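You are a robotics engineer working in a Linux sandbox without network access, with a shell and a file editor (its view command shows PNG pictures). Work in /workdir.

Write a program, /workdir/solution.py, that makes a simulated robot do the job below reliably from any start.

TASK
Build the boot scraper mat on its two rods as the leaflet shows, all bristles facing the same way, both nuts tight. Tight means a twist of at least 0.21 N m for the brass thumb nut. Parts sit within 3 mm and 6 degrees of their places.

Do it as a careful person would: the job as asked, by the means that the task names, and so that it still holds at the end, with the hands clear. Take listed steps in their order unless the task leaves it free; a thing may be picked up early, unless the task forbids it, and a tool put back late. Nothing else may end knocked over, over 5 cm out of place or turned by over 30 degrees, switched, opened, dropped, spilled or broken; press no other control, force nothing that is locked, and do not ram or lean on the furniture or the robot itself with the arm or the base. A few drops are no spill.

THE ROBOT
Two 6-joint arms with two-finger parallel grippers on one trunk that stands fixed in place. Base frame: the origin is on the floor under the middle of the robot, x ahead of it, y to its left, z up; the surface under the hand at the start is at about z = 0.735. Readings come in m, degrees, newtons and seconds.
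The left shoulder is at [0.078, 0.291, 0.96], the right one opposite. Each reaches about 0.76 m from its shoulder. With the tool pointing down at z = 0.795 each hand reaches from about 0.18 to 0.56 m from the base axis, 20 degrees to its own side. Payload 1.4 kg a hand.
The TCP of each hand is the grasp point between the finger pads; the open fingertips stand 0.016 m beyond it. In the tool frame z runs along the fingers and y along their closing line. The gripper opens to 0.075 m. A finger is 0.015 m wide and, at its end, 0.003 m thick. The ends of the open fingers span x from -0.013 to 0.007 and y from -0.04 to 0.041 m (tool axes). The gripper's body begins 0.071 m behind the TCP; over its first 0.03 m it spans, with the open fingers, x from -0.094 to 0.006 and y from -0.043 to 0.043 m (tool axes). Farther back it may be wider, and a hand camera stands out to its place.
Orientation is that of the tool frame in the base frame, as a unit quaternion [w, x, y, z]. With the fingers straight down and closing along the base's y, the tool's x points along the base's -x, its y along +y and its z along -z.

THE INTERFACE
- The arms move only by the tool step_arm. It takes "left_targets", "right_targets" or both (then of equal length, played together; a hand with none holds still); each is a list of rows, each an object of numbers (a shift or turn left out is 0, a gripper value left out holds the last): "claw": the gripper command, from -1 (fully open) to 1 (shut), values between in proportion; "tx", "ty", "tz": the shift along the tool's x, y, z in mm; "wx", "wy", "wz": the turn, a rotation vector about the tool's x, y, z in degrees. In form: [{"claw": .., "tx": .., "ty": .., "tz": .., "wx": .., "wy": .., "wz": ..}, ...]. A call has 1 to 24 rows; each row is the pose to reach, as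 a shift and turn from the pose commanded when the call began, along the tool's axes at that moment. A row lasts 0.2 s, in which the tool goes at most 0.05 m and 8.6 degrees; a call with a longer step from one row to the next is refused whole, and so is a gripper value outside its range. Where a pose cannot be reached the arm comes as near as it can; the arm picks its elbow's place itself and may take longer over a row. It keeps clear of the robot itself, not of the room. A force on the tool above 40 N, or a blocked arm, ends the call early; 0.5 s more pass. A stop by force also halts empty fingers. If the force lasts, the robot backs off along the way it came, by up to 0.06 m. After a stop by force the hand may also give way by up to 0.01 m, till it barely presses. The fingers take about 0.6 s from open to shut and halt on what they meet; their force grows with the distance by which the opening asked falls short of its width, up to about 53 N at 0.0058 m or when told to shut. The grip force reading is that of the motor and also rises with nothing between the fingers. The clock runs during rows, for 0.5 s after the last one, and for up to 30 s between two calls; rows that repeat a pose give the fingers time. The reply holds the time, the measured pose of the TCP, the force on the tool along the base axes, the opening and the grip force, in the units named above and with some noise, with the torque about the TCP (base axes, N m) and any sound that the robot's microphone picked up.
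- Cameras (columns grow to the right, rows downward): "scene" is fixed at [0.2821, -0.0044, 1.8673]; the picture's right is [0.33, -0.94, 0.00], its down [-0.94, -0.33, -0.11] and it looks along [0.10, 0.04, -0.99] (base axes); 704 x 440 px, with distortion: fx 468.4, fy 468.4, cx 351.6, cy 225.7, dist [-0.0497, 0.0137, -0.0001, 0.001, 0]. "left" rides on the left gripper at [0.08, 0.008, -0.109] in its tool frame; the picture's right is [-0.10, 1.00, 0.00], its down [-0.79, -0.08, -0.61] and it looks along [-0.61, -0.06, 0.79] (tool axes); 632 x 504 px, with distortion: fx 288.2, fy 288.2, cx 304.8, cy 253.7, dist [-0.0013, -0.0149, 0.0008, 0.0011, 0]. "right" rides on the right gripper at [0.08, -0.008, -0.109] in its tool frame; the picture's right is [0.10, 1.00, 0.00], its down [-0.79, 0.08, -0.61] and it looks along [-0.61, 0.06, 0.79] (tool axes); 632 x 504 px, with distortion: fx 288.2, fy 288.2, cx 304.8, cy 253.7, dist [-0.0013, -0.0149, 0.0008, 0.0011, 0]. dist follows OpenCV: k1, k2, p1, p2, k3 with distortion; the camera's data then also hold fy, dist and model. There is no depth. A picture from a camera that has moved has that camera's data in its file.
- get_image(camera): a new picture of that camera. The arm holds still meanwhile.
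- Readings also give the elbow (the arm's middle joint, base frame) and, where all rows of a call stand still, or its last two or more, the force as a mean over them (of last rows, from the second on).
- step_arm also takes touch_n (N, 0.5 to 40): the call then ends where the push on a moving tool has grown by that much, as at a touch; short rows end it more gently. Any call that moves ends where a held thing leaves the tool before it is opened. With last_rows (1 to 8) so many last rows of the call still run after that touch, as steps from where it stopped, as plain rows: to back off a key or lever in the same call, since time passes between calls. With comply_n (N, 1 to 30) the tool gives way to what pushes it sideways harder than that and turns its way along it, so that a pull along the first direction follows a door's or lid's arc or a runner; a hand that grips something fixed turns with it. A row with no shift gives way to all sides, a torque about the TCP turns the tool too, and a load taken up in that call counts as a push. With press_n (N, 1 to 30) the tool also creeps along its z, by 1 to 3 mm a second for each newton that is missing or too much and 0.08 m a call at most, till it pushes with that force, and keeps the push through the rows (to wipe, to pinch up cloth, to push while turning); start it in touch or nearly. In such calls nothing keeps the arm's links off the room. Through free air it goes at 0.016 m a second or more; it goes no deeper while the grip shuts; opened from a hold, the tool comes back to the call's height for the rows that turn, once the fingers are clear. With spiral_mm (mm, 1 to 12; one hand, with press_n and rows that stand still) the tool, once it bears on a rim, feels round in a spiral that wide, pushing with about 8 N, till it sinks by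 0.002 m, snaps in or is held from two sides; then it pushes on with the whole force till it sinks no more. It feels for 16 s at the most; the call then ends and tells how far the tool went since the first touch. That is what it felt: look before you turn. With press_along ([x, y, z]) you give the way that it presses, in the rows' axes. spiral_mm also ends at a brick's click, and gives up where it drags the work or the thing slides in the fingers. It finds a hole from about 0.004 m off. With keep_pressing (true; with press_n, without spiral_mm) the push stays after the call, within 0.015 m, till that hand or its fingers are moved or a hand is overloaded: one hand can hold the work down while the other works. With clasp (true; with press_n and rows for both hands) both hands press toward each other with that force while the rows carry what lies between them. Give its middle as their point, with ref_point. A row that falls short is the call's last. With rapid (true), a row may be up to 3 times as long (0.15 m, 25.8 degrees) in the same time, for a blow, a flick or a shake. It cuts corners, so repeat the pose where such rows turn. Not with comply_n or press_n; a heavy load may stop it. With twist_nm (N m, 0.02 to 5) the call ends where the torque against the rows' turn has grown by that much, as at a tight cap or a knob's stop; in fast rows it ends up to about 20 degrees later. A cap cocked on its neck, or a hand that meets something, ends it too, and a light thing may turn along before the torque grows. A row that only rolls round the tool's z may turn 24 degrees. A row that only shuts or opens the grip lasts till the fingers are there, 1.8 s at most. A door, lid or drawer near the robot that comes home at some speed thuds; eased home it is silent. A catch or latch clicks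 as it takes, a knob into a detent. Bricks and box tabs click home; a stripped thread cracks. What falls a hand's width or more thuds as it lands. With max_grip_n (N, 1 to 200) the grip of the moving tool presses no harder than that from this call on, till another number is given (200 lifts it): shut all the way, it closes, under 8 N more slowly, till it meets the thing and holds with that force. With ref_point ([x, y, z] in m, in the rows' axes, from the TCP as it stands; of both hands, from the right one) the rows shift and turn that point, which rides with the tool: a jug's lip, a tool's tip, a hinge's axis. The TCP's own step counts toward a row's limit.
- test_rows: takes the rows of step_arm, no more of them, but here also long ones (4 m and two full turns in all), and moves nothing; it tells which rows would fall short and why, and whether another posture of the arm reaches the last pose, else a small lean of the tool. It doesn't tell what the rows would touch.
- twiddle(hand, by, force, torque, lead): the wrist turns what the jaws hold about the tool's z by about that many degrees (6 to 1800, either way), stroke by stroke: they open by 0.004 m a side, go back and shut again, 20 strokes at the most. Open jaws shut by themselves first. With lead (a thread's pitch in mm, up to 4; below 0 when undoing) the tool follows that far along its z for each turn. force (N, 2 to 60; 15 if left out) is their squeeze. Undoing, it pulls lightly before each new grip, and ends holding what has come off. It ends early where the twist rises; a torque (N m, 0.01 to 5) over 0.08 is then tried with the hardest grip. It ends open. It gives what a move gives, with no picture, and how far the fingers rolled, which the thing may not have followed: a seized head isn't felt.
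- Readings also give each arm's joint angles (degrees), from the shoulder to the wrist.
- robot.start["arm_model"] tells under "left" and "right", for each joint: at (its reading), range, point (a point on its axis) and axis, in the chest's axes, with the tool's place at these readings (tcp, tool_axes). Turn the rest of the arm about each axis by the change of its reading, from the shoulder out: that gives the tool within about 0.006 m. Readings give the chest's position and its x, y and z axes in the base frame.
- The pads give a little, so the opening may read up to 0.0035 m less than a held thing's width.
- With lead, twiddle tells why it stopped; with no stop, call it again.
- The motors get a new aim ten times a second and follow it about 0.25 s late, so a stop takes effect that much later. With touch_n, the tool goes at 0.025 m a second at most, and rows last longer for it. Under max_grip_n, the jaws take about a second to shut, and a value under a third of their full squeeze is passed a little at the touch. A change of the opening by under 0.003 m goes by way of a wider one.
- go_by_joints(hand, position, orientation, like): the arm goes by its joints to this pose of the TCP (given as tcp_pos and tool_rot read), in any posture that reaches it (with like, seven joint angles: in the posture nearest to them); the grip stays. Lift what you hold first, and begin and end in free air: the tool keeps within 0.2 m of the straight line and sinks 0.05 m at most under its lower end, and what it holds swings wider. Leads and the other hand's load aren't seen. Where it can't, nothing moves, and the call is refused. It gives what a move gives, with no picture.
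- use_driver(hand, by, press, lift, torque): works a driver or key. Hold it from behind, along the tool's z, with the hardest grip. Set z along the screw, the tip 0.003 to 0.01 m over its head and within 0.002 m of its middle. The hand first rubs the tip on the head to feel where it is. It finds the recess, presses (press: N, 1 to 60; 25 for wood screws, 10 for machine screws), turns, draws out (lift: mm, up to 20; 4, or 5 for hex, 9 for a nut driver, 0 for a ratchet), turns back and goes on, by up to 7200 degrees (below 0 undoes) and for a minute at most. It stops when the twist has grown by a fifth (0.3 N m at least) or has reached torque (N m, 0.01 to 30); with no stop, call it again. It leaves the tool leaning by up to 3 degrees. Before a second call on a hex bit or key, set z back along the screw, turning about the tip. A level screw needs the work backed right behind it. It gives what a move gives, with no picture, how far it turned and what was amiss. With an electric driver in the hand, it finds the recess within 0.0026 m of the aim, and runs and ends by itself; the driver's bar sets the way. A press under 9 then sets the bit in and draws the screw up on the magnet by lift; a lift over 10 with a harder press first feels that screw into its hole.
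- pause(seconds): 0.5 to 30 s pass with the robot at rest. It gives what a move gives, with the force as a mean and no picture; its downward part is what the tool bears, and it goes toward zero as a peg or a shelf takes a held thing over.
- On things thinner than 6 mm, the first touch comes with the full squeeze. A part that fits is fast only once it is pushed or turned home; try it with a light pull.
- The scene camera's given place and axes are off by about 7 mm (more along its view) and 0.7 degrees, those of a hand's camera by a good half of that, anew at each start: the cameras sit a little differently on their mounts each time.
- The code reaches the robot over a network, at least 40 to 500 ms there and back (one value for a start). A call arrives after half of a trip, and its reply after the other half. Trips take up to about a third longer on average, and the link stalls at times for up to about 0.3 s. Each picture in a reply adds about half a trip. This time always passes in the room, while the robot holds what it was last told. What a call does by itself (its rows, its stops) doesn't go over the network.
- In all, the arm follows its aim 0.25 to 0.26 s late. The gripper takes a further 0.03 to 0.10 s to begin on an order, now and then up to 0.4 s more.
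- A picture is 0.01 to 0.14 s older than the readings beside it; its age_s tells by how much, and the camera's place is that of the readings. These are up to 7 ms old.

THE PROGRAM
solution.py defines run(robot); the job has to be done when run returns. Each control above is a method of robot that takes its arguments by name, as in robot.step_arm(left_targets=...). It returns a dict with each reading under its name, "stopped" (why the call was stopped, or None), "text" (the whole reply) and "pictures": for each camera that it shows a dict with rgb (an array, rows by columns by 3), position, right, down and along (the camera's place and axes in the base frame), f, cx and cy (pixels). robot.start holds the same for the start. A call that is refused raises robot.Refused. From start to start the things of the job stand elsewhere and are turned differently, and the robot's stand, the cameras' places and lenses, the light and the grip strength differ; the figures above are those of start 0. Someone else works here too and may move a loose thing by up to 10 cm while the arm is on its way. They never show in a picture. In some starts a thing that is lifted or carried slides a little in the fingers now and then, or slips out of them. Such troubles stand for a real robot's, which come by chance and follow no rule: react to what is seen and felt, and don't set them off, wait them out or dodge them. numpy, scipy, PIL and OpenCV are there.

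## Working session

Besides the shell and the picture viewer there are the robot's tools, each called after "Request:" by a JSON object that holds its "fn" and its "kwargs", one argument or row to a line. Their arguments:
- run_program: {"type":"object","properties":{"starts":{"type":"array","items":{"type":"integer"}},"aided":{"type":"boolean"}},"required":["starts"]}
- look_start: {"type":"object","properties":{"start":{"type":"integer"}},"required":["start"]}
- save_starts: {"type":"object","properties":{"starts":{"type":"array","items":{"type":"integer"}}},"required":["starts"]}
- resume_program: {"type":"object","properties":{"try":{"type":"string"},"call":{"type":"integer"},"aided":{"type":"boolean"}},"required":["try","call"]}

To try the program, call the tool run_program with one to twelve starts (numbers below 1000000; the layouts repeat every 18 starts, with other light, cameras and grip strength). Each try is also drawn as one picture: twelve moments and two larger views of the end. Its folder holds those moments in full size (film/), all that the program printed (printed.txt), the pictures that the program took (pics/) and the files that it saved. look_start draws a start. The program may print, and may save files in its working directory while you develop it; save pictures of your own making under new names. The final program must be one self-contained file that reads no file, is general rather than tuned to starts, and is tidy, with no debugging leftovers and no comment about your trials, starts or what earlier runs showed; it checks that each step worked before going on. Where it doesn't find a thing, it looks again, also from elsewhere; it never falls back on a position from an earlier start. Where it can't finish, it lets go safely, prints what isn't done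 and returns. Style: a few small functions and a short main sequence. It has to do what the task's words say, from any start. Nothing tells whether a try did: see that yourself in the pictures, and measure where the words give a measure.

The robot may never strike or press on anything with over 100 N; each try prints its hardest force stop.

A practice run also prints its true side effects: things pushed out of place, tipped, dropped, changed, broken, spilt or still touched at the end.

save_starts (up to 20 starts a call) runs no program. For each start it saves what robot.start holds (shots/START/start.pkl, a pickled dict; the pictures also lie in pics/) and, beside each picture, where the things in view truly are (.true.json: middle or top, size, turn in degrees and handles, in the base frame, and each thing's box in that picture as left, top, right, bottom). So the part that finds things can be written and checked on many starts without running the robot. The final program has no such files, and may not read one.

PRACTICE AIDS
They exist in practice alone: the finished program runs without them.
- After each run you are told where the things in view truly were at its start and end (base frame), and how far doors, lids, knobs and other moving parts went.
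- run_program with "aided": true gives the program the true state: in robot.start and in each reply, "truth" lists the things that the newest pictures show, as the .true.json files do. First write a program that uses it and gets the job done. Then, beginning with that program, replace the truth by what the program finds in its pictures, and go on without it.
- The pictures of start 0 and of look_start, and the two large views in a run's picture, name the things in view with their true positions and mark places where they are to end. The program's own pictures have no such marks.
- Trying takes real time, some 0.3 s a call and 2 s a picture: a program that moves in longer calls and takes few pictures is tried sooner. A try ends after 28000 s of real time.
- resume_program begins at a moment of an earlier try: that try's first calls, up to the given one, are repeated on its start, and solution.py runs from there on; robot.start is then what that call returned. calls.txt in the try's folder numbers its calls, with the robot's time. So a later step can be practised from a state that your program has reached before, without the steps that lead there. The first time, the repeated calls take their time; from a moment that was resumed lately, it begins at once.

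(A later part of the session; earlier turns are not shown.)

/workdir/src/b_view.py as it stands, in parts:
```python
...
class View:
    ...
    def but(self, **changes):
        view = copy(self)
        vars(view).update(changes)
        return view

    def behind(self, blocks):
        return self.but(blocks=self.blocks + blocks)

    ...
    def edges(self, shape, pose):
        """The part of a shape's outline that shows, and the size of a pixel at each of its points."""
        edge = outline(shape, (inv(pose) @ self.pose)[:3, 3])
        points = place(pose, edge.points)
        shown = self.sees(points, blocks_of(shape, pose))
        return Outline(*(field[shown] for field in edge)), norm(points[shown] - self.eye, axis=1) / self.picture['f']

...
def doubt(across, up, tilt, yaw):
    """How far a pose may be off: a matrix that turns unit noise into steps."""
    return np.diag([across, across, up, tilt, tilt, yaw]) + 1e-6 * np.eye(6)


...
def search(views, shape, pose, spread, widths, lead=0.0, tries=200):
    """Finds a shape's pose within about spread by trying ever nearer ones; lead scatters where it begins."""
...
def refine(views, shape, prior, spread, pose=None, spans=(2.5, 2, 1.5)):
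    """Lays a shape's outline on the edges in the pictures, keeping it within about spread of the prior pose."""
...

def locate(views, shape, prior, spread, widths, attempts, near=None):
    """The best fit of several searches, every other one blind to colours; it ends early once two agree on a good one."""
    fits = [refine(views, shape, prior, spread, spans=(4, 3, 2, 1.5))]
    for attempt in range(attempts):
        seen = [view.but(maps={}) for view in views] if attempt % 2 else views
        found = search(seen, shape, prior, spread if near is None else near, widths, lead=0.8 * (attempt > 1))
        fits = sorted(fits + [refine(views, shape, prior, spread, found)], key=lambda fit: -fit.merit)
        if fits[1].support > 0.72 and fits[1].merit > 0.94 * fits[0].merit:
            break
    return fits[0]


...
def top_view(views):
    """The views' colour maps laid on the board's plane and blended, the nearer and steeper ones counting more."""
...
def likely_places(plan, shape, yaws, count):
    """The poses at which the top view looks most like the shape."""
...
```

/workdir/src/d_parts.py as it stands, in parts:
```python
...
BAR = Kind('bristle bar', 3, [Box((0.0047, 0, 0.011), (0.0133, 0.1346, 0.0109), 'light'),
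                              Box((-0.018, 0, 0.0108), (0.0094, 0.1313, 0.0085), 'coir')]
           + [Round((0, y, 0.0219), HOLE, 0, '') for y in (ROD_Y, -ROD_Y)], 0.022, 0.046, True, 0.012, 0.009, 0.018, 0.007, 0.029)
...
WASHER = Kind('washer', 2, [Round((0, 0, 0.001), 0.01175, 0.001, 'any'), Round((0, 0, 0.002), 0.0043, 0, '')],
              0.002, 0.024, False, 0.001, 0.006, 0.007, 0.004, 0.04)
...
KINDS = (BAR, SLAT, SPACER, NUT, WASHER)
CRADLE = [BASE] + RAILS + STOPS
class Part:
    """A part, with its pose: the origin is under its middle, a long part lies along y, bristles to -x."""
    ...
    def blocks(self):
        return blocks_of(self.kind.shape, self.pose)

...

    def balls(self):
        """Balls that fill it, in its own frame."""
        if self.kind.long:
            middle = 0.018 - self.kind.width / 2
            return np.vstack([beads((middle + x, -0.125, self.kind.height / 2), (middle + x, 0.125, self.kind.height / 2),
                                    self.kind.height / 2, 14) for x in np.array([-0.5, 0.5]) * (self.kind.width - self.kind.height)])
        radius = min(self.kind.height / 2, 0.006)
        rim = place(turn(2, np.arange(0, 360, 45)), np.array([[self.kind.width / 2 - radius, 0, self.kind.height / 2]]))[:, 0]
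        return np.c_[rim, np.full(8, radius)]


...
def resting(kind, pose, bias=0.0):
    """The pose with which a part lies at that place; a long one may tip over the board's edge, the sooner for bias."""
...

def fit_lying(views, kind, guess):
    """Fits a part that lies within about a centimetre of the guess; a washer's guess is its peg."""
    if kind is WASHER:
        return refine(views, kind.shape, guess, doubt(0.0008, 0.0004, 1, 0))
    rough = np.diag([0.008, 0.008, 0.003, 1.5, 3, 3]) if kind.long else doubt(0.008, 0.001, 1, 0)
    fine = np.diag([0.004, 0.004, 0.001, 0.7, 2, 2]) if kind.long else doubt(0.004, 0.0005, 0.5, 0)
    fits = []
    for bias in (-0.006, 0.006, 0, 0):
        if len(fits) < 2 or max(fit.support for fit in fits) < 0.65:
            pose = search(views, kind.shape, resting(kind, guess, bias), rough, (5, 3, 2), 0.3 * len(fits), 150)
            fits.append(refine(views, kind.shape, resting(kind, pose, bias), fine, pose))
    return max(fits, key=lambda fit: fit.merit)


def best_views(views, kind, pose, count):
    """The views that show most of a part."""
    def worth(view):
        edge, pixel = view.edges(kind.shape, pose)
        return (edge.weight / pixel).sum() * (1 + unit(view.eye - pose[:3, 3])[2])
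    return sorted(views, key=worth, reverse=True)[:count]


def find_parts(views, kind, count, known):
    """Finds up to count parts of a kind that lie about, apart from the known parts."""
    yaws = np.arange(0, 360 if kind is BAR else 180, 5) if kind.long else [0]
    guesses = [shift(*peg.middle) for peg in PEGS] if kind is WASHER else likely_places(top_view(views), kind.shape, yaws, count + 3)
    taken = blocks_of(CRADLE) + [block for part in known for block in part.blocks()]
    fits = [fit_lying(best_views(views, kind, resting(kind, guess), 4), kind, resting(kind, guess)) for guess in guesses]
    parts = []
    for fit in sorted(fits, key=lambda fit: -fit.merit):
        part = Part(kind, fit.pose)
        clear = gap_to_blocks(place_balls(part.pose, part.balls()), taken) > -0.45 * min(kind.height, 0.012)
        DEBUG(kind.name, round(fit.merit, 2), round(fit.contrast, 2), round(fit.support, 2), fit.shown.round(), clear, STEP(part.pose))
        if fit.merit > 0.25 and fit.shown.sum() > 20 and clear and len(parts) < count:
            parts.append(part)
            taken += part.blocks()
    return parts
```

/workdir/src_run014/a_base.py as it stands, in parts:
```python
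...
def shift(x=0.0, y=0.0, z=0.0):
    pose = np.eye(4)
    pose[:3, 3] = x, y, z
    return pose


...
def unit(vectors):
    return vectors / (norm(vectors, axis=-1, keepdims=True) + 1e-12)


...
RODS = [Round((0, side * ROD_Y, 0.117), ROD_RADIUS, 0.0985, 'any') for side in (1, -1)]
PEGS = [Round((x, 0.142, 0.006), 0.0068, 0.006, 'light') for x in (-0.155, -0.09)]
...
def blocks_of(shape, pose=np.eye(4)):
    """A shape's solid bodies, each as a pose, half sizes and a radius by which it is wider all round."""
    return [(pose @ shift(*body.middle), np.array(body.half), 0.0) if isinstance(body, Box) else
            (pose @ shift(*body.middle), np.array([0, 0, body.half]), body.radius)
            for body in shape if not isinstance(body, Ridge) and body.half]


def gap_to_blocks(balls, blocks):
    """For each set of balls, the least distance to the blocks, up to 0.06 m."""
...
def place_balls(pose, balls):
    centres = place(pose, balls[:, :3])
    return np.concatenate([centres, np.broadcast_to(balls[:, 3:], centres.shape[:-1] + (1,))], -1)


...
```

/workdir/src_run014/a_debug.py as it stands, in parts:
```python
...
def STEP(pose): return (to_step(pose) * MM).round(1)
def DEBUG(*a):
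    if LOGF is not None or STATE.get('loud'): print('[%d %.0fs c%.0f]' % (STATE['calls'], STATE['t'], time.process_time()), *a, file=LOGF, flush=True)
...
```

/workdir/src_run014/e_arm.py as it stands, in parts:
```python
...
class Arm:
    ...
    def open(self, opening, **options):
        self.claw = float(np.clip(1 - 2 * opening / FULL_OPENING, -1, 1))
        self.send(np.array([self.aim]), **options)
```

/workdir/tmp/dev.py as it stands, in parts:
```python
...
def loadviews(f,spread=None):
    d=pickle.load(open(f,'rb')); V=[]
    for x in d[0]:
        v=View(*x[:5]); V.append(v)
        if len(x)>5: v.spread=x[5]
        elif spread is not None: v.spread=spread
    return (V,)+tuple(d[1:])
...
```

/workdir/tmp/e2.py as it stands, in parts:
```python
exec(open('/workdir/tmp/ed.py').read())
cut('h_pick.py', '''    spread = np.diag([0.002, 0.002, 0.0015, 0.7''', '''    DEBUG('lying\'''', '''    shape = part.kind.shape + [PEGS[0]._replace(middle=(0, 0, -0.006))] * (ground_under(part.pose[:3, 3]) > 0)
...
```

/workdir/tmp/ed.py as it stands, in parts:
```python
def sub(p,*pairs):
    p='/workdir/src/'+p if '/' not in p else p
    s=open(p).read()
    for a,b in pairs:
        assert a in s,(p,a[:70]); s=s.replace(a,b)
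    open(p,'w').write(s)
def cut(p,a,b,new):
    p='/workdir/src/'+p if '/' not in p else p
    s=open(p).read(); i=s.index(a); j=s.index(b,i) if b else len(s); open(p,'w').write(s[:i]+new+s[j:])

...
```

```bash
cd /workdir && cat src/j_long.py src/k_nut.py src/m_main.py tmp/z1.py tmp/mk.sh
```

```text
# ---------------------------------------------------------------- long parts: from above into a level hand

MEETING_OPENING = 0.055
MEETING_HAND = hand_balls(MEETING_OPENING)


def side_grips(cell, arm, kind, seat):
    """The grips from the front, one finger on top and one below, that get a long part onto the rods, with their costs."""
    grips = np.array([shift(0.002, 0, kind.height / 2) @ pointing(yaw, 90) @ turn(2, roll) @ shift(z=-0.011)
                      for yaw in range(-40, 41, 5) for roll in (90, -90)])
    grips = grips[gap_to_blocks(place_balls(grips, MEETING_HAND), blocks_of(kind.shape)) > 0.008]
    costs = rod_costs(cell, arm, kind, seat, grips) + 0.012 * abs(grips[:, 1, 2])
    return [(cost, grip) for cost, grip in zip(costs, grips) if np.isfinite(cost)]


def meeting_poses(cell, giver, part, top, side):
    """Poses in which a long part can pass from a grip from above to the other hand's grip from the front, the best first."""
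    taker, count = giver.other, 12000
    poses = turn(2, RNG.uniform(-180, 180, count)) @ turn(1, RNG.normal(15, 30, count)) @ turn(0, RNG.normal(0, 25, count))
    poses[:, :3, 3] = place(giver.model.base, RNG.uniform((0.22, -0.25, 0.82), (0.52, 0.25, 1.1), (count, 3)))
    rooms = np.full(count, 20.0)
    for (arm, grip), step in product(((taker, side), (giver, top)), (np.eye(4), BACK)):
        rooms = np.minimum(rooms, arm.model.room(arm.model.solve(poses @ grip @ step)))
        poses, rooms = poses[rooms > 8], rooms[rooms > 8]
    merits = rooms / 200 - poses[:, 2, 3] + 0.3 * poses[:, 2, 2] - 0.3 * norm(poses[:, :2, 3] - part.pose[:2, 3], axis=1)
    poses, cargo = poses[np.argsort(-merits)[:150]], place_balls(inv(top), part.balls())
    for arm, tool, load in ((giver, top, cargo), (giver, top @ BACK, NOTHING), (taker, side, NOTHING), (taker, side @ BACK, NOTHING)):
        if len(poses):
            poses = poses[cell.gaps(arm, arm.model.solve(poses @ tool), MEETING_OPENING, load, [part], alone=True) > 0.02]

    def apart(pose):
        links, hand = giver.balls(giver.model.solve(pose @ top), MEETING_OPENING, cargo)
        other_links, other_hand = taker.balls(taker.model.solve(pose @ side), MEETING_OPENING)
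        return min(gap_to_balls(links, np.vstack([other_links, other_hand])), gap_to_balls(hand, other_links))

    return [pose for pose in poses[:40] if apart(pose) > 0.028]


def plan_meeting(cell, grasps, sides, choice_of=1):
    """The best grasp from above that can be passed on, the part's half turn, the other hand's grip and the meeting's poses."""
    choices = []
    for grasp in grasps:
        for (cost, side), flip in product(sides[grasp.arm.other], (0,) if grasp.part.kind is BAR else (0, 180)):
            top = turn(2, flip) @ grasp.grip
            apart = gap_to_balls(*(place_balls(grip, MEETING_HAND) for grip in (top, side)))
            if apart > 0.016:
                choices.append((cost - 8 * grasp.merit + 0.6 * abs(top[1, 3]) - 2 * min(apart, 0.028), grasp, flip, side))
    choices.sort(key=lambda choice: choice[0])
    for rank in thinned(len(choices), 60):
        _, grasp, flip, side = choices[rank]
        poses = meeting_poses(cell, grasp.arm, grasp.part, turn(2, flip) @ grasp.grip, side)
        if len(poses) >= choice_of:
            return grasp, flip, side, poses
    return None


def long_planner(cell, kind, seat):
    """A function that gives the best grasp among some long parts for getting one to that seat, or None."""
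    sides = {arm: side_grips(cell, arm, kind, seat) for arm in cell.arms}
    return lambda parts: (plan_meeting(cell, all_grasps(cell, parts), sides, 6) or [None])[0]


def hand_over(cell, giver, seat):
    """Passes a long part that is held from above to the other hand."""
    taker, part = giver.other, giver.load
    plan = plan_meeting(cell, [Grasp(0, giver, part, inv(giver.hold), 0)], {taker: side_grips(cell, taker, part.kind, seat)})
    if plan is None:
        raise Failed(f'the {part.kind.name} cannot be passed to the other hand')
    _, flip, side, poses = plan
    DEBUG('meeting', giver.name, STEP(inv(giver.hold)), flip, STEP(side), len(poses), STEP(poses[0]))
    giver.hold = giver.hold @ turn(2, flip)
    cell.park(taker)
    cell.travel(giver, giver.model.solve(poses[0] @ inv(giver.hold)))
    taker.open(MEETING_OPENING)
    cell.travel(taker, taker.model.solve(part.pose @ side @ BACK), settle=True)
    measure_held(cell, giver, 0.003, Cell.look)
    stopped = taker.follow(taker.way_to(part.pose @ side), metres=0.01)
    DEBUG('at side', STEP(inv(part.pose @ side) @ taker.tool))
    if stopped or not close_on(taker, part, part.kind.height):
        withdraw(taker, MEETING_OPENING)
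        raise Failed(f'the other hand did not get hold of the {part.kind.name}')
    withdraw(giver, part.kind.width + 0.025)


# ---------------------------------------------------------------- the nuts

SNUG, TIGHT = 0.17, 0.38
STROKE_STEP, MOST_TURNS = 7.5, 10


def longest_stroke(cell, arm, nut, seat, lean):
    """Tool poses along the longest clockwise stroke that the arm can give a nut with this lean.

    The grip is so deep that it holds the nut all the way down the thread."""
    grip = shift(0.001, 0, 0.001) @ pointing(0, lean) @ shift(*-PAD_REAR[0])
    tools = seat @ turn(2, np.arange(180, -180, -STROKE_STEP)) @ grip
    free = np.flatnonzero(reach_merit(cell, arm, tools, (0.002, 0.02, 0.045), opening=NUT.release, cargo=NOTHING, without=[nut]) > 0.004)
    run = max(np.split(free, np.flatnonzero(np.diff(free) > 1) + 1), key=len)
    return tools[run[max(len(run) - 17, 0) // 2:][:17]]


def twist(arm, seat):
    """The torque with which the nut resists the hand, about its rod."""
    force, moment = (np.array(arm.reply[arm.name + reading]) for reading in ('_contact_force', '_moment'))
    return (moment + np.cross(arm.tool[:3, 3] - seat[:3, 3], force))[2]


def steps_done(arm, tools):
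    """The index of the pose along a stroke that the hand is nearest to."""
    return norm(to_step(inv(tools) @ arm.tool)[:, 3:], axis=1).argmin()


def tighten(arm, seat, tools):
    """Turns the nut on through these poses in small steps until it is tight, and gives the torque reached."""
    twists = [twist(arm, seat)] * 2
    for joints in paced(arm.model.solve(tools), 1, STROKE_STEP / 1.5):
        arm.follow(joints)
        twists.append(twist(arm, seat))
        DEBUG('tighten', round(heading(arm.load.pose), 1), round(twists[-1], 2))
        if np.mean(twists[-3:]) > TIGHT:
            break
    return np.mean(twists[-3:])


def screw_down(cell, nut, seat):
    """Turns a nut that is on its rod down stroke by stroke until it is tight."""
    arm, tools = max(((arm, longest_stroke(cell, arm, nut, seat, lean)) for arm, lean in product(cell.arms, (36, 43, 50, 56))),
                     key=lambda choice: len(choice[1]))
    DEBUG('strokes', arm.name, len(tools), STEP(tools[0]) if len(tools) else None)
    if len(tools) < 4:
        raise Failed('the nut is out of reach')
    way, pushing = arm.model.solve(tools), arm.model.solve(shift(z=-0.004) @ tools)
    arm.open(NUT.release)
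    cell.make_room(arm, way)
    cell.travel(arm, arm.model.solve(raised(tools[0], 0.04)), settle=True)
    back, torque = arm.way_to(tools[0]), 0
    for _ in range(int(MOST_TURNS * 360 / STROKE_STEP / (len(tools) - 1))):
        arm.settle(back, 0.002, degrees=8.2)
        if not close_on(arm, nut, NUT.width):
            break
        if torque < SNUG:
            arm.follow(np.vstack([pushing[1:-1], way[-1]]), degrees=8.2, twist_nm=0.2)
            torque = twist(arm, seat)
        DEBUG('stroke', round(torque, 2), STEP(inv(tools[-1]) @ arm.tool))
        if torque >= SNUG or arm.reply['stopped']:
            torque = tighten(arm, seat, tools[steps_done(arm, tools):])
        if torque > TIGHT:
            break
        arm.load = None
        arm.open(NUT.release)
        back = way[steps_done(arm, tools)::-1]
    withdraw(arm, NUT.release, upward(arm, 0.04))
    if torque <= TIGHT:
        raise Failed('the nut does not get tight')


# ---------------------------------------------------------------- the job

LAYERS = (BAR, SPACER, SLAT, SPACER, BAR, SPACER, SLAT, SPACER, BAR, SLAT, WASHER, NUT)
ROD_LEANS = (0, 15, 30, 36, 42)


def seats():
    """The leaflet's steps: each part's kind and the pose in which it is to end."""
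    height = BASE_TOP
    for kind in LAYERS:
        for y in (0,) if kind.long else (ROD_Y, -ROD_Y):
            yield kind, shift(0, y, height)
        height += kind.height


def best_yaw(cell, arm, kind, seat, grip):
    """The turn with which a round part best goes onto its rod in this grip, and its cost."""
    costs = rod_costs(cell, arm, kind, seat, turn(2, YAWS) @ grip)
    return YAWS[costs.argmin()], costs.min()


def round_planner(cell, kind, seat):
    """A function that gives the best grasp among some round parts for getting one to that seat, or None.

    Parts behind the stack and near it go first."""
    costs = {(arm, lean): best_yaw(cell, arm, kind, seat, pinch(kind, lean))[1] for arm, lean in product(cell.arms, ROD_LEANS)}

    def plan(parts):
        choices = [(cost - 12 * grasp.merit - 0.2 * part.pose[0, 3], grasp)
                   for (arm, lean), cost in costs.items() if np.isfinite(cost)
                   for part in parts for grasp in rate_grips(cell, arm, part, top_grips(kind, [lean], [0]))[:1]]
        return min(choices, key=lambda choice: choice[0], default=(0, None))[1]
    return plan


def fetch(cell, kind, seat):
    """Picks up a part for that seat, after laying it elsewhere if it lies badly, and tells which arm has it."""
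    if not cell.loose(kind):
        raise Lost(f'no {kind.name} is seen')
    plan = (long_planner if kind.long else round_planner)(cell, kind, seat)
    grasp = plan(cell.loose(kind))
    if grasp is None and relocate(cell, cell.loose(kind), lambda moved: plan([moved])):
        grasp = plan(cell.loose(kind))
    if grasp is None:
        raise Lost(f'no {kind.name} can be taken')
    pick(cell, grasp)
    return grasp.arm


def put_on_rods(cell, arm, seat):
    """Takes the part in the arm's hand onto the rods and down them."""
    kind, yaw = arm.load.kind, 0
    if not kind.long:
        arm.hold = arm.hold @ turn(2, np.degrees(np.arctan2(-arm.hold[1, 0], arm.hold[1, 1])))
        yaw = best_yaw(cell, arm, kind, seat, inv(arm.hold))[0]
    elif abs(arm.hold[1, 2]) < 0.7:
        hand_over(cell, arm, seat)
        arm = arm.other
    thread(cell, arm, seat, yaw)
    slide_down(cell, arm, seat)


def mount(cell, kind, seat):
    """Gets a part of that kind onto that seat, going on from wherever an earlier attempt ended."""
    part = next((part for part in cell.loose(kind) if cell.holder(part) or part.at_rods()), None)
    part = part or fetch(cell, kind, seat).load
    if cell.holder(part):
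        put_on_rods(cell, cell.holder(part), seat)
    elif kind is NUT:
        find_on_rods(cell, part, seat)
    if kind is NUT:
        CHECKPOINT(cell, 'nut')
        screw_down(cell, part, seat)
    for _ in range(4):
        if find_on_rods(cell, part, seat):
            part.pose, part.placed = seat, True
            return
        if kind.long:
            press_down(cell, part, seat)
    raise Failed(f'the {kind.name} does not come down to its place')


def get_clear(cell, arm):
    """Backs a hand off from whatever it is near, by the freest way."""
    if cell.gaps(arm, arm.joints[None])[0] < 0.008:
        ways = [arm.way_to(arm.tool @ step) for step in (upward(arm, 0.04), BACK, upward(arm, 0.03) @ BACK)]
        ways = [way for way in ways if (arm.model.room(way) > 0).all()]
        if ways:
            arm.follow(max(ways, key=lambda way: cell.gaps(arm, way).mean()), metres=0.01)


def persist(cell, step, *arguments):
    """Does a step of the job; after a mishap it gets clear, looks again if need be, and tries anew."""
    lost = False
    for attempts_left in range(8)[::-1]:
        try:
            for arm in cell.arms:
                get_clear(cell, arm)
            if lost:
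                take_stock(cell, survey(cell))
                rescue_small_parts(cell)
            return step(cell, *arguments)
        except Failed as failure:
            DEBUG('FAILED', failure); print(STATE['calls'], round(STATE['t']), failure)
            lost = isinstance(failure, Lost)
            if not attempts_left:
                raise


def leave(cell):
    for arm in cell.arms:
        cell.park(arm)


def build(cell, todo):
    while todo:
        CHECKPOINT(cell, f'before {todo[0][0].name} {todo[0][1][1:3, 3]}')
        persist(cell, mount, *todo[0])
        todo.pop(0)


def run(robot):
    cell, todo = Cell(COUNTED(robot)), list(seats())
    try:
        take_stock(cell, calibrate(cell))
        persist(cell, rescue_small_parts)
        build(cell, todo)
    except Failed as failure:
        print('Not done:', failure, len(todo))
    leave(cell)
    print('end', STATE['calls'], round(STATE['t']), round(time.time() - STATE['t0']))
#!/bin/bash
cd /workdir; cat src/[a-y]*.py "$@" > solution.py && python3 -m py_compile solution.py && wc -l solution.py
```

```bash
cd /workdir && sed -n 20,70p src/a_debug.py && sed -n 1,22p src/b_view.py && cat tmp/t25.py tmp/t32.py tmp/fake.py tmp/t14.py tmp/dev.py tmp/ed.py
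```

```text
    if LOGF is None: return
    STATE['n'] += 1; ims = []
    for view in views:
        k = 1.5 if zoom is None else 4
        im = cv2.resize(view.picture['rgb'], None, fx=k, fy=k, interpolation=cv2.INTER_CUBIC)
        for u, v in (view.project(place(pose, view.edges(shape, pose)[0].points)) + .5) * k - .5:
            cv2.circle(im, (int(round(u * 16)), int(round(v * 16))), 14 if zoom is None or zoom < .1 else 30, (0, 255, 0), -1, cv2.LINE_AA, 4)
        if zoom is not None:
            u, v = np.clip(view.project(pose[:3, 3]) * k, 0, im.shape[1::-1]).astype(int); r = int(np.clip(zoom * k * 288 / norm(view.eye - pose[:3, 3]), 20, 1200))
            im = cv2.warpAffine(im, np.array([[1., 0, r - u], [0, 1, r - v]]), (2 * r, 2 * r))
            im = cv2.resize(im, (600, 600), interpolation=cv2.INTER_AREA)
        ims.append(im[::-1, ::-1, ::-1])
    name = 'v%03d_%d_%s.jpg' % (STATE['n'], STATE['calls'], tag); cv2.imwrite(name, np.hstack(ims)); DEBUG('   show', name)
def DUMP(name, data):
    if LOGF is not None: pickle.dump(data, open(name + '.pkl', 'wb'))
def VIEWS(tag, views, *more):
    DUMP('w%d_%s' % (STATE['calls'], tag), ([(v.picture, v.pose, v.white, v.balls, v.blocks, v.spread) for v in views], *more))
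class COUNTED:
    def __init__(self, robot): self.robot, self.start, self.Refused = robot, robot.start, robot.Refused
    def __getattr__(self, name):
        def call(**k):
            STATE['calls'] += 1
            return getattr(self.robot, name)(**k)
        return call
def CHECKPOINT(cell, tag=''):
    if LOGF is None: return
    cell.arms[0].send(np.array([cell.arms[0].aim]))
    DEBUG('CHECKPOINT', STATE['calls'], tag)
    DUMP('state%d' % STATE['calls'], dict(calls=STATE['calls'], cell={k: v for k, v in cell.__dict__.items() if k not in ('robot', 'parts', 'arms')},
        models=[arm.model.__dict__ | {'sightings': [tuple(s) for s in arm.model.sightings]} for arm in cell.arms],
        arms=[{k: v for k, v in a.__dict__.items() if k not in ('robot', 'model', 'other', 'load', 'reply', 'view')} for a in cell.arms],
        pictures={a.name: a.view.picture for a in cell.arms}, loads=[cell.parts.index(a.load) if a.load else None for a in cell.arms],
        parts=[p.__dict__ | {'kind': p.kind.name} for p in cell.parts]))
def RESTORE(robot, path):
    state = pickle.load(open(path, 'rb')); now = robot.start
    robot.start = pickle.load(open('/workdir/shots/0/start.pkl', 'rb'))
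    cell = Cell(robot); robot.start = now
    cell.__dict__.update(state['cell']); STATE['calls'] = state['calls']
    for p in state['parts']:
        part = Part(next(k for k in KINDS if k.name == p['kind']), p['pose']); part.__dict__.update({k: v for k, v in p.items() if k != 'kind'}); cell.parts.append(part)
    for arm, model, data, load in zip(cell.arms, state['models'], state['arms'], state['loads']):
        arm.model.__dict__.update(model); arm.model.sightings = [Sighting(*s) for s in model['sightings']]
        arm.__dict__.update(data); arm.load = None if load is None else cell.parts[load]
        if LOGF is not None: arm.note(now)
        arm.view = View(state['pictures'][arm.name], np.eye(4), arm.white)
    return cell


# ---------------------------------------------------------------- pictures

EDGE_NOISE = 0.8
EXACT = np.zeros((6, 6))


def ramp(value, low, high):
    """0 at low, 1 at high."""
    return np.clip((value - low) / (high - low), 0, 1)


def colour_maps(rgb, white):
    """How much each pixel looks like each material, judged against the board's colour.

    Black has no upper end, so that a black thing stands out in shadow too."""
    tone = np.log((rgb + 3) / (white + 3)).astype(np.float32)
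    light, red, yellow = tone[..., 1], tone[..., 0] - tone[..., 1], tone[..., 1] - tone[..., 2]
    wood, golden = ramp(red, 0.12, 0.2) * ramp(red, 0.75, 0.6), yellow - red
    maps = {'board': ramp(red, 0.17, 0.09) * ramp(light, -0.75, -0.3) * ramp(yellow, -0.12, -0.03) * ramp(yellow, 0.25, 0.13),
            'dark': wood * ramp(golden, 0.05, -0.04) * ramp(light, -0.25, -0.5),
# spacer finding on all stock dumps
from dev import *
import dev,re
out=[]
dev.DEBUG=lambda *a: out.append(a)
kind=next(k for k in KINDS if k.name.endswith(sys.argv[1]))
for f in sys.argv[2:]:
    (V,)=loadviews(f); out.clear(); n=int(re.findall(r'w(\d+)_',f)[0]); t=time.time()
    old=[l.split(kind.name)[1].split() for l in open(f.rsplit('/',1)[0]+'/debug.txt') if l.startswith('[%d '%n) and '] '+kind.name in l]
    if not old: continue
    count=len(old)-3*(kind is not WASHER)
    find_parts([v.behind(blocks_of(CRADLE+RODS)) for v in V],kind,count,[])
    print(f[5:-10],count,'old',' '.join('%.0f'%(100*float(o[2])) for o in old),'| new',' '.join('%.0f/%.0f%s'%(100*a[2],100*a[3],'' if a[5] else 'x') for a in out),'%.0fs'%(time.time()-t),flush=True)
# benchmark: lying dumps with a disturbed prior, old against new code
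import sys,glob,re,pickle,time
import numpy as np
g={'__name__':'dev'}
for _f in sorted(glob.glob('/workdir/%s/[a-y]*.py'%sys.argv[1])): exec(compile(open(_f).read(),_f,'exec'),g)
globals().update({k:v for k,v in g.items() if k!='__name__'})
rng=np.random.default_rng(1); res={}
for f in sorted(glob.glob('runs/01[234]_*/w*_lying.pkl')):
    d=pickle.load(open(f,'rb')); v=View(*d[0][0][:5]); name,pose=d[1:]; kind=next(k for k in KINDS if k.name==name)
    shape = kind.shape + [PEGS[0]._replace(middle=(0, 0, -0.006))] * (ground_under(pose[:3, 3]) > 0)
    spread = np.diag([0.002, 0.002, 0.0015, 0.7, 1, 0.7]) if kind.long else doubt(0.0018, 0.0015, 0.7, 0)
    for k in range(2):
        p=shift(*rng.normal(0,[.002,.002,.001]))@pose
        fit = locate([v], shape, p, spread, (5, 3, 2), 4)
        if fit.support < 0.65: fit = max(fit, locate([v], shape, p, spread @ doubt(2, 1.5, 1, 1), (8, 5, 3, 2), 6), key=lambda fit: fit.merit)
        res[f,k]=(name,fit.support)
pickle.dump(res,open('tmp/res_%s.pkl'%sys.argv[1],'wb'))
from dev import *
TR=pickle.load(open('tmp/truth.pkl','rb'))
class Fake:
    """kinematic stand-in: the arm is where it is told"""
    def __init__(s,start):
        s.start=pickle.load(open(f'shots/{start}/start.pkl','rb')); s.pose={h:read_pose(s.start,h) for h in('left','right')}; s.w={'left':.075,'right':.075}; s.t=0; s.n=0; s.held={'left':0,'right':0}
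    def reply(s):
        r={'stopped':None,'text':'','t':s.t}
        for h,T in s.pose.items(): r.update({h+'_tcp_pos':T[:3,3],h+'_tool_rot':np.roll(Rotation.from_matrix(T[:3,:3]).as_quat(),1),h+'_grip_width':s.w[h],h+'_contact_force':[0,0,0]})
        return r
    def step_arm(s,**k):
        for h in s.pose:
            rows=k.get(h+'_targets')
            if rows:
                assert len(rows)<=24
                P=to_pose([[0]*6]+[[r[x]/(1e3 if x[0]=='t' else 1) for x in ROW_KEYS] for r in rows]); d=to_step(inv(P[:-1])@P[1:])
                assert norm(d[:,:3],axis=1).max()<.05 and norm(d[:,3:],axis=1).max()<8.6,d
                s.pose[h]=s.pose[h]@P[-1]; s.w[h]=max(.0375*(1-rows[-1]['claw']),s.held[h]); s.t+=.2*len(rows)+.6; s.n+=1
        return s.reply()
def fake_cell(start):
    robot=Fake(start); cell=Cell(robot); x0,y0,ts=TR[start]
    for a in cell.arms: a.model.fixture=shift(x0,y0,.747)
    K={'bar':BAR,'slat':SLAT,'spacer':SPACER,'washer':WASHER}
    for t in ts:
        k=K[t['name'].split()[-1]]; T=shift(t['centre'][0]-x0,t['centre'][1]-y0)@turn(2,t['yaw']+90)@shift(.005*(k is BAR))
        cell.parts.append(Part(k,resting(k,T)))
    return cell
# whole job on a kinematic stand-in
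from fake import *
import dev, traceback
NUTS=pickle.load(open('tmp/nuts.pkl','rb'))
STATE["loud"]=False; dev.FRICTION[:]=0
def run_fake(s,verbose=False):
    cell=fake_cell(s); cell.keep_out=[]; robot=cell.robot
    cell.parts+=[Part(NUT,resting(NUT,shift(*p))) for p in NUTS[s]]
    for a in cell.arms: a.view=View(robot.start['pictures'][a.name],np.eye(4),np.full(3,140.))
    def snap(self,arm): return arm.view.but(pose=arm.tool@arm.model.mount,balls=np.vstack([*arm.balls(),*arm.other.balls()]))
    Cell.snap=snap; Cell.look=snap
    dev.seeming_pose=lambda c,a,p:p.pose
    dev.measure_held=lambda *a:None
    def close(arm,part,width,force=200):
        robot.held[arm.name]=width; arm.open(0); arm.load,arm.hold,arm.width=part,inv(arm.tool)@part.pose,arm.opening; return True
    dev.close_on=close
    def found(cell,part,seat): watch(cell,min(cell.arms, key=lambda arm: norm((arm.tool - seat)[:3, 3])),part,seat); return True
    dev.find_on_rods=found; count=[0]
    def tw(a,s): count[0]+=1; return 0.02*(count[0]%30)
    dev.twist=tw
    log=[]
    def dbg(*a):
        if verbose: print(*a)
        if a[0]=='pick': log.append('%s%s%.0f'%(a[1][0].upper(),a[2][:2],a[3]))
        if a[0]=='put down': log.append('PUT')
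        if a[0]=='lowered': log.append('d%.0f'%(a[1]*1e3))
        if a[0]=='meeting': log.append('n%d'%a[5])
        if a[0]=='strokes': log.append('s%s%d'%(a[1][0],7.5*a[2]-7.5))
    dev.DEBUG=dbg
    for a in cell.arms: a.follow(a.joints+[0,-10,0,0,0,0])
    todo=list(seats())
    if os.environ.get('NUTS'):
        cell.parts=[p for p in cell.parts if p.kind is NUT]
        for k,seat in todo[:-2]:
            p=Part(k,seat); p.placed=True; cell.parts.append(p)
        todo=todo[-2:]
    rescue_small_parts(cell); log.append('|')
    for kind,seat in todo:
        for k in range(4):
            try: mount(cell,kind,seat); break
            except Failed as e:
                log.append('<<%s>>'%e)
                if verbose: traceback.print_exc()
        else: break
        log.append('|')
    print(s,np.round(TR[s][:2],2),'t%.0f n%d'%(robot.t,robot.n),' '.join(log).replace(' |','|'),flush=True)
    return cell
if __name__=='__main__':
    for s in map(int,sys.argv[1:]): run_fake(s,len(sys.argv)==2)
import sys,pickle,time,glob; sys.path.insert(0,'/workdir/tmp')
from mont import mont,pic
for _f in sorted(glob.glob('/workdir/src/[a-y]*.py')): exec(compile(open(_f).read(),_f,'exec'))
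np.set_printoptions(suppress=True,linewidth=180,precision=4)
def draw(view,items,scale=1,crop=None,flip=False):
    im=cv2.resize(view.picture['rgb'],None,fx=scale,fy=scale,interpolation=cv2.INTER_CUBIC)
    for shape,pose in items:
        e,_=view.edges(shape,pose)
        for u,v in (view.project(place(pose,e.points))+.5)*scale-.5: cv2.circle(im,(int(round(u*16)),int(round(v*16))),10 if scale<3 else 16,(0,255,0),-1,cv2.LINE_AA,4)
    if crop is not None:
        u,v=(view.project(np.array(crop[0]))*scale).astype(int); r=int(crop[1]*scale); u=int(np.clip(u,0,im.shape[1])); v=int(np.clip(v,0,im.shape[0])); im=np.pad(im,((r,r),(r,r),(0,0)))[v:v+2*r,u:u+2*r]
    return im[::-1,::-1] if flip else im
def loadviews(f,spread=None):
    d=pickle.load(open(f,'rb')); V=[]
    for x in d[0]:
        v=View(*x[:5]); V.append(v)
        if len(x)>5: v.spread=x[5]
        elif spread is not None: v.spread=spread
    return (V,)+tuple(d[1:])
def sends(r):
    f=open(f'runs/{r}/sends.pkl','rb'); out=[]
    while True:
        try: out.append(pickle.load(f))
        except EOFError: return out

def sub(p,*pairs):
    p='/workdir/src/'+p if '/' not in p else p
    s=open(p).read()
    for a,b in pairs:
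        assert a in s,(p,a[:70]); s=s.replace(a,b)
    open(p,'w').write(s)
def cut(p,a,b,new):
    p='/workdir/src/'+p if '/' not in p else p
    s=open(p).read(); i=s.index(a); j=s.index(b,i) if b else len(s); open(p,'w').write(s[:i]+new+s[j:])

def rep(p,a,b): sub(p,(a,b))
```

```bash
cd /workdir && ls runs | tail -30; df -h /workdir | tail -1; free -m; nproc
```

```text
006_start5
006_start7
007_start0
007_start17
008_start0
008_start17
008_start4
009_start21
009_start4
010_start0
010_start17
010_start4
011_start0
012_start18
012_start22
012_start27
012_start35
013_start27
014_start37
014_start38
014_start39
014_start41
014_start42
014_start43
014_start44
014_start46
014_start48
014_start49
014_start51
014_start52
/dev/vda        252G  8.5G   73G  11% /
               total        used        free      shared  buff/cache   available
Mem:            3984         366        3389          13         466        3618
Swap:              0           0           0
2
```

```bash
cd /workdir && cat > tmp/e1.py <<'EOF'
exec(open('/workdir/tmp/ed.py').read())
cut('d_parts.py','def fit_lying(',None,'''def fit_lying(views, kind, guess):
    """Fits a part that lies within about a centimetre of the guess."""
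    rough = np.diag([0.008, 0.008, 0.003, 1.5, 3, 3]) if kind.long else doubt(0.006, 0.001, 1, 0)
    fine = np.diag([0.004, 0.004, 0.001, 0.7, 2, 2]) if kind.long else doubt(0.004, 0.0005, 0.5, 0)
    fits = []
    for attempt, bias in enumerate((-0.006, 0.006, 0.006, -0.006, 0, 0)):
        if attempt < 2 or max(fit.support for fit in fits) < 0.7:
            pose = search(blind(views, attempt % 2), kind.shape, resting(kind, guess, bias), rough, (5, 3, 2), 0.2 * attempt, 150)
            fits.append(refine(views, kind.shape, resting(kind, pose, bias), fine, pose))
    return max(fits, key=lambda fit: fit.merit)


def best_views(views, kind, pose, count):
    """The views that show most of a part."""
    def worth(view):
        edge, pixel = view.edges(kind.shape, pose)
        return (edge.weight / pixel).sum() * (1 + unit(view.eye - pose[:3, 3])[2])
    return sorted(views, key=worth, reverse=True)[:count]


def candidates(views, kind, count):
    """Fits of a part at the places where one may lie, the likeliest first."""
    if kind is WASHER:
        for pose in (shift(*peg.middle) for peg in PEGS):
            yield refine(best_views(views, kind, resting(kind, pose), 4), kind.shape, resting(kind, pose), doubt(0.0008, 0.0004, 1, 0))
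        return
    yaws = np.arange(0, 360 if kind is BAR else 180, 5) if kind.long else [0]
    for guess in likely_places(top_view(views), kind.shape, yaws, count + (4 if kind.long else 12)):
        yield fit_lying(best_views(views, kind, resting(kind, guess), 4), kind, resting(kind, guess))


def find_parts(views, kind, count, known):
    """Finds up to count parts of a kind that lie about, apart from the known parts."""
    fits, parts = [], []
    for fit in candidates(views, kind, count):
        DEBUG(kind.name, round(fit.merit, 2), round(fit.contrast, 2), round(fit.support, 2), round(fit.weakest, 2), fit.shown.round(), STEP(fit.pose))
        if fit.support > 0.55 and fit.contrast > 0.1 and fit.shown.sum() > 20:
            fits, parts, sure = sorted(fits + [fit], key=lambda fit: -fit.support), [], 0
            for better in fits:
                part = Part(kind, better.pose)
                if len(parts) < count and not part.overlaps(known + parts):
                    parts, sure = parts + [part], sure + (better.support > 0.72)
            if sure == count:
                break
    return parts
''')
sub('d_parts.py',('''    def balls(self):
        """Balls that fill it''','''    def overlaps(self, others):
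        taken = blocks_of(CRADLE) + [block for other in others for block in other.blocks()]
        return gap_to_blocks(place_balls(self.pose, self.balls()), taken) < -0.45 * min(self.kind.height, 0.012)

    def balls(self):
        """Balls that fill it'''))
sub('b_view.py',('''def locate(views''','''def blind(views, to_colours):
    return [view.but(maps={}) for view in views] if to_colours else views


def locate(views'''),('''        seen = [view.but(maps={}) for view in views] if attempt % 2 else views
        found = search(seen, shape''','''        found = search(blind(views, attempt % 2), shape'''))
EOF
python3 tmp/e1.py && cat > tmp/t25.py <<'EOF'
# part finding on stock dumps, with the parts already placed unknown
from dev import *
import dev,re
out=[]
dev.DEBUG=lambda *a: out.append(a)
kind=next(k for k in KINDS if k.name.endswith(sys.argv[1]))
for f in sys.argv[2:]:
    (V,)=loadviews(f); out.clear(); n=int(re.findall(r'w(\d+)_',f)[0]); t=time.time()
    old=[l.split(kind.name)[1].split() for l in open(f.rsplit('/',1)[0]+'/debug.txt') if l.startswith('[%d '%n) and '] '+kind.name in l]
    if not old: continue
    count=len(old)-3*(kind is not WASHER)
    P=find_parts([v.behind(blocks_of(CRADLE+RODS)) for v in V],kind,count,[])
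    got=lambda a:any(norm(p.pose[:2,3]*1e3-a[6][:2])<.2 for p in P)
    print(f[5:-10],len(P),'/',count,' '.join('%s%.0f/%.0f/%.0f'%('*'*got(a),100*a[3],100*a[4],100*a[2]) for a in out),'%.0fs'%(time.time()-t),flush=True)
EOF
ls runs/014*/w*_stock.pkl | wc -l; (OMP_NUM_THREADS=1 timeout 560 python3 tmp/t25.py spacer $(ls runs/014*/w*_stock.pkl | head -22) > tmp/o1.txt &  OMP_NUM_THREADS=1 timeout 560 python3 tmp/t25.py spacer $(ls runs/014*/w*_stock.pkl | tail -n +23) > tmp/o2.txt; wait); cat tmp/o1.txt tmp/o2.txt
```

```text
44
014_start37/w32 8 / 8 *88/84/84 *90/87/81 *91/87/85 *87/81/78 *87/76/73 *92/80/77 *96/90/93 *92/88/65 7s
014_start38/w101 7 / 8 *87/84/84 *92/88/83 *96/95/88 *85/83/86 *93/86/83 *88/85/85 51/44/69 *92/88/63 24/22/26 9/12/18 33/29/40 30/31/19 21/15/28 22/17/26 24/21/14 23/20/28 20/19/40 34/33/19 28/26/17 38/35/45 29s
014_start38/w132 7 / 8 *96/93/85 *90/88/84 *95/92/85 *82/75/82 *78/74/76 *80/76/83 43/42/81 *93/92/69 32/29/20 36/34/19 31/20/23 28/23/21 39/38/36 22/19/25 33/32/31 45/45/44 18/15/28 33/29/29 17/17/21 14/14/20 29s
014_start38/w162 7 / 8 *96/94/85 *97/93/85 *97/95/88 *95/93/90 *92/89/87 *97/94/82 30/18/28 45/40/74 *97/94/70 27/25/26 23/20/16 49/38/42 21/17/44 31/30/22 24/13/18 25/23/14 28/23/14 24/18/24 29/20/32 31/22/23 33s
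014_start38/w192 7 / 8 *89/87/82 *90/86/81 *93/83/77 *87/82/81 *84/80/84 *81/74/84 39/37/66 22/14/39 29/30/14 *96/93/64 27/25/26 23/16/19 30/22/28 18/15/28 24/23/22 22/17/21 25/26/21 17/14/32 25/17/24 25/21/8 28s
014_start38/w37 8 / 8 *91/88/86 *85/80/88 *97/94/94 *98/95/92 *93/90/87 *89/86/86 *96/94/89 *90/89/72 7s
014_start38/w727 0 / 1 32/24/43 33/24/25 26/23/15 36/35/55 43/38/14 25/23/15 29/30/23 21/21/20 24/19/19 34/30/17 24/21/10 27/23/39 37/35/13 34s
014_start38/w754 0 / 1 35/18/56 27/19/46 21/19/20 27/15/31 33/26/15 24/20/15 21/16/13 27/26/21 23/22/20 19/17/19 26/21/17 37/33/18 24/19/18 21s
014_start38/w781 0 / 1 33/30/62 30/25/26 36/36/26 24/24/32 22/17/19 24/23/20 31/31/20 25/20/21 39/36/18 46/39/11 16/13/16 30/30/19 30/24/12 26s
014_start38/w808 0 / 1 39/31/66 18/17/20 43/40/15 18/16/23 44/36/23 29/24/24 23/20/13 18/15/26 40/33/32 29/19/27 25/19/20 19/15/18 24/22/20 29s
014_start38/w851 0 / 1 19/17/16 41/39/51 30/24/17 25/25/19 21/12/25 30/22/26 33/25/29 35/35/31 26/23/22 27/24/29 25/21/20 38/37/19 25/22/17 25s
014_start38/w877 0 / 1 27/18/36 36/36/49 35/14/41 41/30/24 38/39/25 21/21/19 24/20/13 29/28/16 25/22/37 30/17/36 28/15/37 48/35/26 33/28/23 16s
014_start38/w916 1 / 1 26/24/59 56/49/75 30/26/22 23/16/28 21/17/23 20/17/14 26/23/24 22/19/19 17/12/17 27/23/18 28/25/24 24/21/14 *59/55/33 24s
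014_start39/w42 8 / 8 *95/91/92 *95/91/89 *96/92/82 *95/93/93 *97/94/81 *88/87/83 *92/88/74 *93/90/73 6s
014_start39/w712 1 / 1 42/35/69 21/14/25 19/17/45 *94/92/51 4s
014_start39/w758 1 / 1 31/26/12 39/37/3 *87/83/50 4s
014_start39/w784 1 / 1 34/31/33 23/18/17 25/23/25 16/12/18 23/17/13 *82/68/61 8s
014_start39/w810 1 / 1 32/29/22 29/28/35 *79/59/52 3s
014_start39/w836 1 / 1 31/22/30 21/17/25 32/27/12 *96/89/57 6s
014_start39/w871 1 / 1 27/22/18 31/27/27 *90/89/45 5s
014_start39/w900 1 / 1 34/34/37 36/31/31 25/19/27 29/24/33 24/19/33 29/24/38 22/15/22 *85/79/36 14s
014_start41/w39 8 / 8 *94/91/77 *93/90/68 *94/92/72 *91/89/65 *93/85/74 *82/77/75 *95/91/71 *73/68/61 6s
014_start42/w32 8 / 8 *80/75/78 *93/91/90 *89/77/82 *91/87/83 *95/90/91 *94/89/86 *94/90/78 *96/94/60 7s
014_start42/w94 8 / 8 *88/85/83 *93/89/78 *96/94/82 *95/93/87 *89/86/85 25/23/26 *86/83/77 *92/91/58 *87/84/36 8s
014_start46/w34 6 / 8 *92/84/84 *95/89/88 *85/76/70 *93/81/77 *84/81/74 *88/84/66 34/32/43 32/26/44 20/15/25 29/18/30 37/35/34 32/26/17 24/21/28 25/21/18 20/21/20 21/19/19 25/17/18 45/37/26 25/26/21 31/27/26 31s
014_start48/w316 6 / 6 *79/75/77 *86/80/79 *85/84/80 *81/77/78 *75/72/66 *94/90/63 5s
014_start48/w32 7 / 8 *92/88/69 *94/87/81 *86/83/84 *85/83/78 32/30/39 *93/91/89 *76/74/59 *76/71/51 33/23/57 43/40/61 35/34/37 18/16/37 28/25/33 41/37/38 20/13/30 33/32/33 36/31/22 30/30/24 32/29/21 27/26/19 29s
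014_start48/w599 3 / 3 *83/80/66 36/35/20 38/27/26 *81/75/57 *68/64/50 17/15/39 29/27/26 27/22/27 29/12/29 23/22/33 29/23/25 27/20/27 24/23/33 24/23/16 37/33/23 25s
014_start48/w631 2 / 3 24/17/32 21/19/2 *93/92/44 *79/75/55 26/22/29 17/17/33 16/17/36 16/9/24 22/17/21 15/9/26 23/26/17 0/4/2 25/27/10 34/27/29 10/12/5 22s
014_start48/w658 3 / 3 *90/87/74 31/25/32 28/25/29 *89/86/33 24/23/20 *78/73/44 12s
014_start48/w689 3 / 3 *79/75/70 *79/74/54 *93/89/65 2s
014_start48/w803 2 / 2 *89/88/54 *70/68/62 21/17/28 30/23/20 19/12/40 31/27/33 30/23/15 27/25/25 28/22/27 16/15/22 22/19/34 25/24/16 43/36/32 *88/87/54 34s
014_start48/w829 2 / 2 *90/87/72 33/30/40 27/23/37 *75/73/55 3s
014_start48/w867 2 / 2 *83/80/62 *89/85/38 2s
014_start48/w901 1 / 2 16/15/22 32/27/28 33/33/29 *80/74/58 41/41/17 47/42/59 24/21/28 26/23/13 24/20/23 21/18/29 29/28/15 34/27/27 29/27/17 45/39/28 16s
014_start48/w928 2 / 2 *85/81/68 *76/73/69 2s
014_start48/w961 2 / 2 *69/60/30 30/30/24 *78/74/40 35/32/38 23/20/27 29/25/8 45/23/48 23/17/3 40/28/27 16/17/19 42/39/19 22/22/20 33/31/3 31/29/4 26s
014_start48/w988 2 / 2 *88/84/65 *78/74/67 2s
014_start49/w32 8 / 8 *87/78/78 *88/82/87 *85/82/77 *82/81/70 *66/57/71 *92/90/81 *79/77/59 *82/79/57 17/19/28 34/22/18 18/16/20 26/26/20 23/15/28 26/17/32 22/18/23 20/14/11 22/21/17 18/10/16 24/20/16 31/29/17 30s
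014_start49/w541 1 / 1 *73/66/72 2s
014_start51/w33 8 / 8 *92/90/89 *86/80/87 *79/75/78 *95/92/82 *92/89/76 *87/78/69 *90/86/71 *91/89/66 7s
014_start52/w32 8 / 8 *92/83/88 48/40/65 *88/68/71 *86/85/82 *83/80/80 *89/84/88 *90/90/78 *81/78/61 *90/87/80 7s
```

```bash
cd /workdir && cat tmp/t22.py; grep -h -i "spacer" runs/014_start46/printed.txt | head -5; ls runs/014_start46 | head -30; grep "spacer" runs/014_start46/debug.txt | head -12; grep "spacer" runs/014_start48/debug.txt | head -12
```

```text
from dev import *
import dev
ims=[]
for f in sys.argv[1:]:
    (V,)=loadviews(f)
    plan=top_view(V)
    tot=1e-3; rgb=0
    for view in V:
        coarse = GROUND[2::4, 2::4]; rays = view.eye - coarse
        worth = view.sees(coarse.reshape(-1, 3)).reshape(coarse.shape[:2]) * rays[..., 2] ** 2 / norm(rays, axis=2) ** 4
        worth = cv2.resize(cv2.erode(worth, np.ones((2, 2))), GROUND.shape[1::-1]).astype(np.float32)
        rgb=rgb+worth[...,None]*view.sample(view.rgb,view.project(GROUND)); tot=tot+worth
    rgb=(rgb/tot[...,None]).clip(0,255).astype(np.uint8)
    b=np.repeat((plan['black']*255).astype(np.uint8)[...,None],3,2)
    ims+= [cv2.resize(x[::-1,::-1],None,fx=1.3,fy=1.3) for x in (rgb,b)]
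mont(ims,2,'tmp/a.png',1.0)
debug.txt
pics
printed.txt
sends.pkl
solution.py
v001_4_first.jpg
v002_8_first.jpg
v003_38_lying.jpg
w34_stock.pkl
w38_lying.pkl
[34 68s c39] spacer 0.86 0.91 0.94 [66. 66. 63. 66.] True [ 55.7 130.5  -0.2   0.1  -0.1   0. ]
[34 68s c39] spacer 0.8 0.87 0.92 [65. 66. 66. 66.] True [-120.1  -53.9   -0.1    0.1   -0.1    0. ]
[34 68s c39] spacer 0.75 0.81 0.93 [65. 66. 66. 66.] True [-60.2 -76.6   0.    0.2  -0.2   0. ]
[34 68s c39] spacer 0.7 0.83 0.84 [66. 66. 66. 66.] True [ 56.5 -20.7   0.    0.1  -0.1   0. ]
[34 68s c39] spacer 0.68 0.81 0.84 [66. 66. 66. 66.] True [51.4 66.2 -0.   0.1  0.  -0. ]
[34 68s c39] spacer 0.36 0.5 0.72 [66. 66. 66. 66.] True [-202.4   56.7    0.     0.2   -0.1    0. ]
[34 68s c39] spacer 0.21 0.39 0.53 [66. 66. 66. 18.] True [-199.4  -87.4    0.1    0.1   -0.1   -0. ]
[34 68s c39] spacer 0.18 0.49 0.37 [66. 59. 56.  0.] True [-199.  -237.3   -0.1    0.     0.1   -0. ]
[34 68s c39] spacer 0.07 0.35 0.2 [58. 19.  3.  0.] True [-286.7   44.4  -12.1    0.     0.     0. ]
[34 68s c39] spacer 0.06 0.29 0.21 [66.  0.  0.  0.] True [-256.6  100.   -12.     0.     0.    -0. ]
[34 68s c39] spacer 0.05 0.34 0.16 [66. 66. 66. 49.] True [-206.1  413.6  -12.1    0.    -0.     0. ]
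[34 68s c41] stock [('bristle bar', 3), ('slat', 3), ('spacer', 6), ('nut', 2), ('washer', 2)]
[32 62s c82] spacer 0.83 0.9 0.93 [66. 66. 66. 66.] True [58.5 57.9 -0.   0.1 -0.1 -0. ]
[32 62s c82] spacer 0.69 0.81 0.85 [66. 66. 66. 66.] True [-113.1   67.1    0.1    0.    -0.2   -0. ]
[32 62s c82] spacer 0.68 0.74 0.92 [66. 66. 66. 63.] True [ 50.3 -56.1   0.1   0.   -0.1   0. ]
[32 62s c82] spacer 0.65 0.7 0.94 [66. 66. 66. 66.] True [-88.3 -38.    0.2   0.1  -0.2  -0. ]
[32 62s c82] spacer 0.54 0.63 0.85 [66. 65. 66. 66.] True [-149.2  -73.8    0.2    0.1   -0.    -0. ]
[32 62s c82] spacer 0.38 0.42 0.91 [66. 66. 66. 60.] True [-200.3 -278.3    0.4    0.    -0.     0. ]
[32 62s c82] spacer 0.36 0.48 0.74 [66. 66. 66. 66.] True [-190.7   74.3    0.     0.1   -0.1   -0. ]
[32 62s c82] spacer 0.23 0.32 0.71 [65. 66. 66. 58.] True [-197.   218.1   -0.5    0.    -0.    -0. ]
[32 62s c82] spacer 0.07 0.37 0.2 [65. 40. 43.  9.] True [-213.6  144.1  -12.    -0.     0.     0. ]
[32 62s c82] spacer 0.05 0.4 0.12 [66.  0.  0.  0.] True [-281.9  602.2  -12.     0.     0.     0. ]
[32 62s c82] spacer 0.02 0.22 0.08 [23. 65.  0.  0.] True [-299.1 -307.2  -12.    -0.     0.    -0. ]
[32 62s c85] stock [('bristle bar', 3), ('slat', 3), ('spacer', 7), ('nut', 2), ('washer', 2)]
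```

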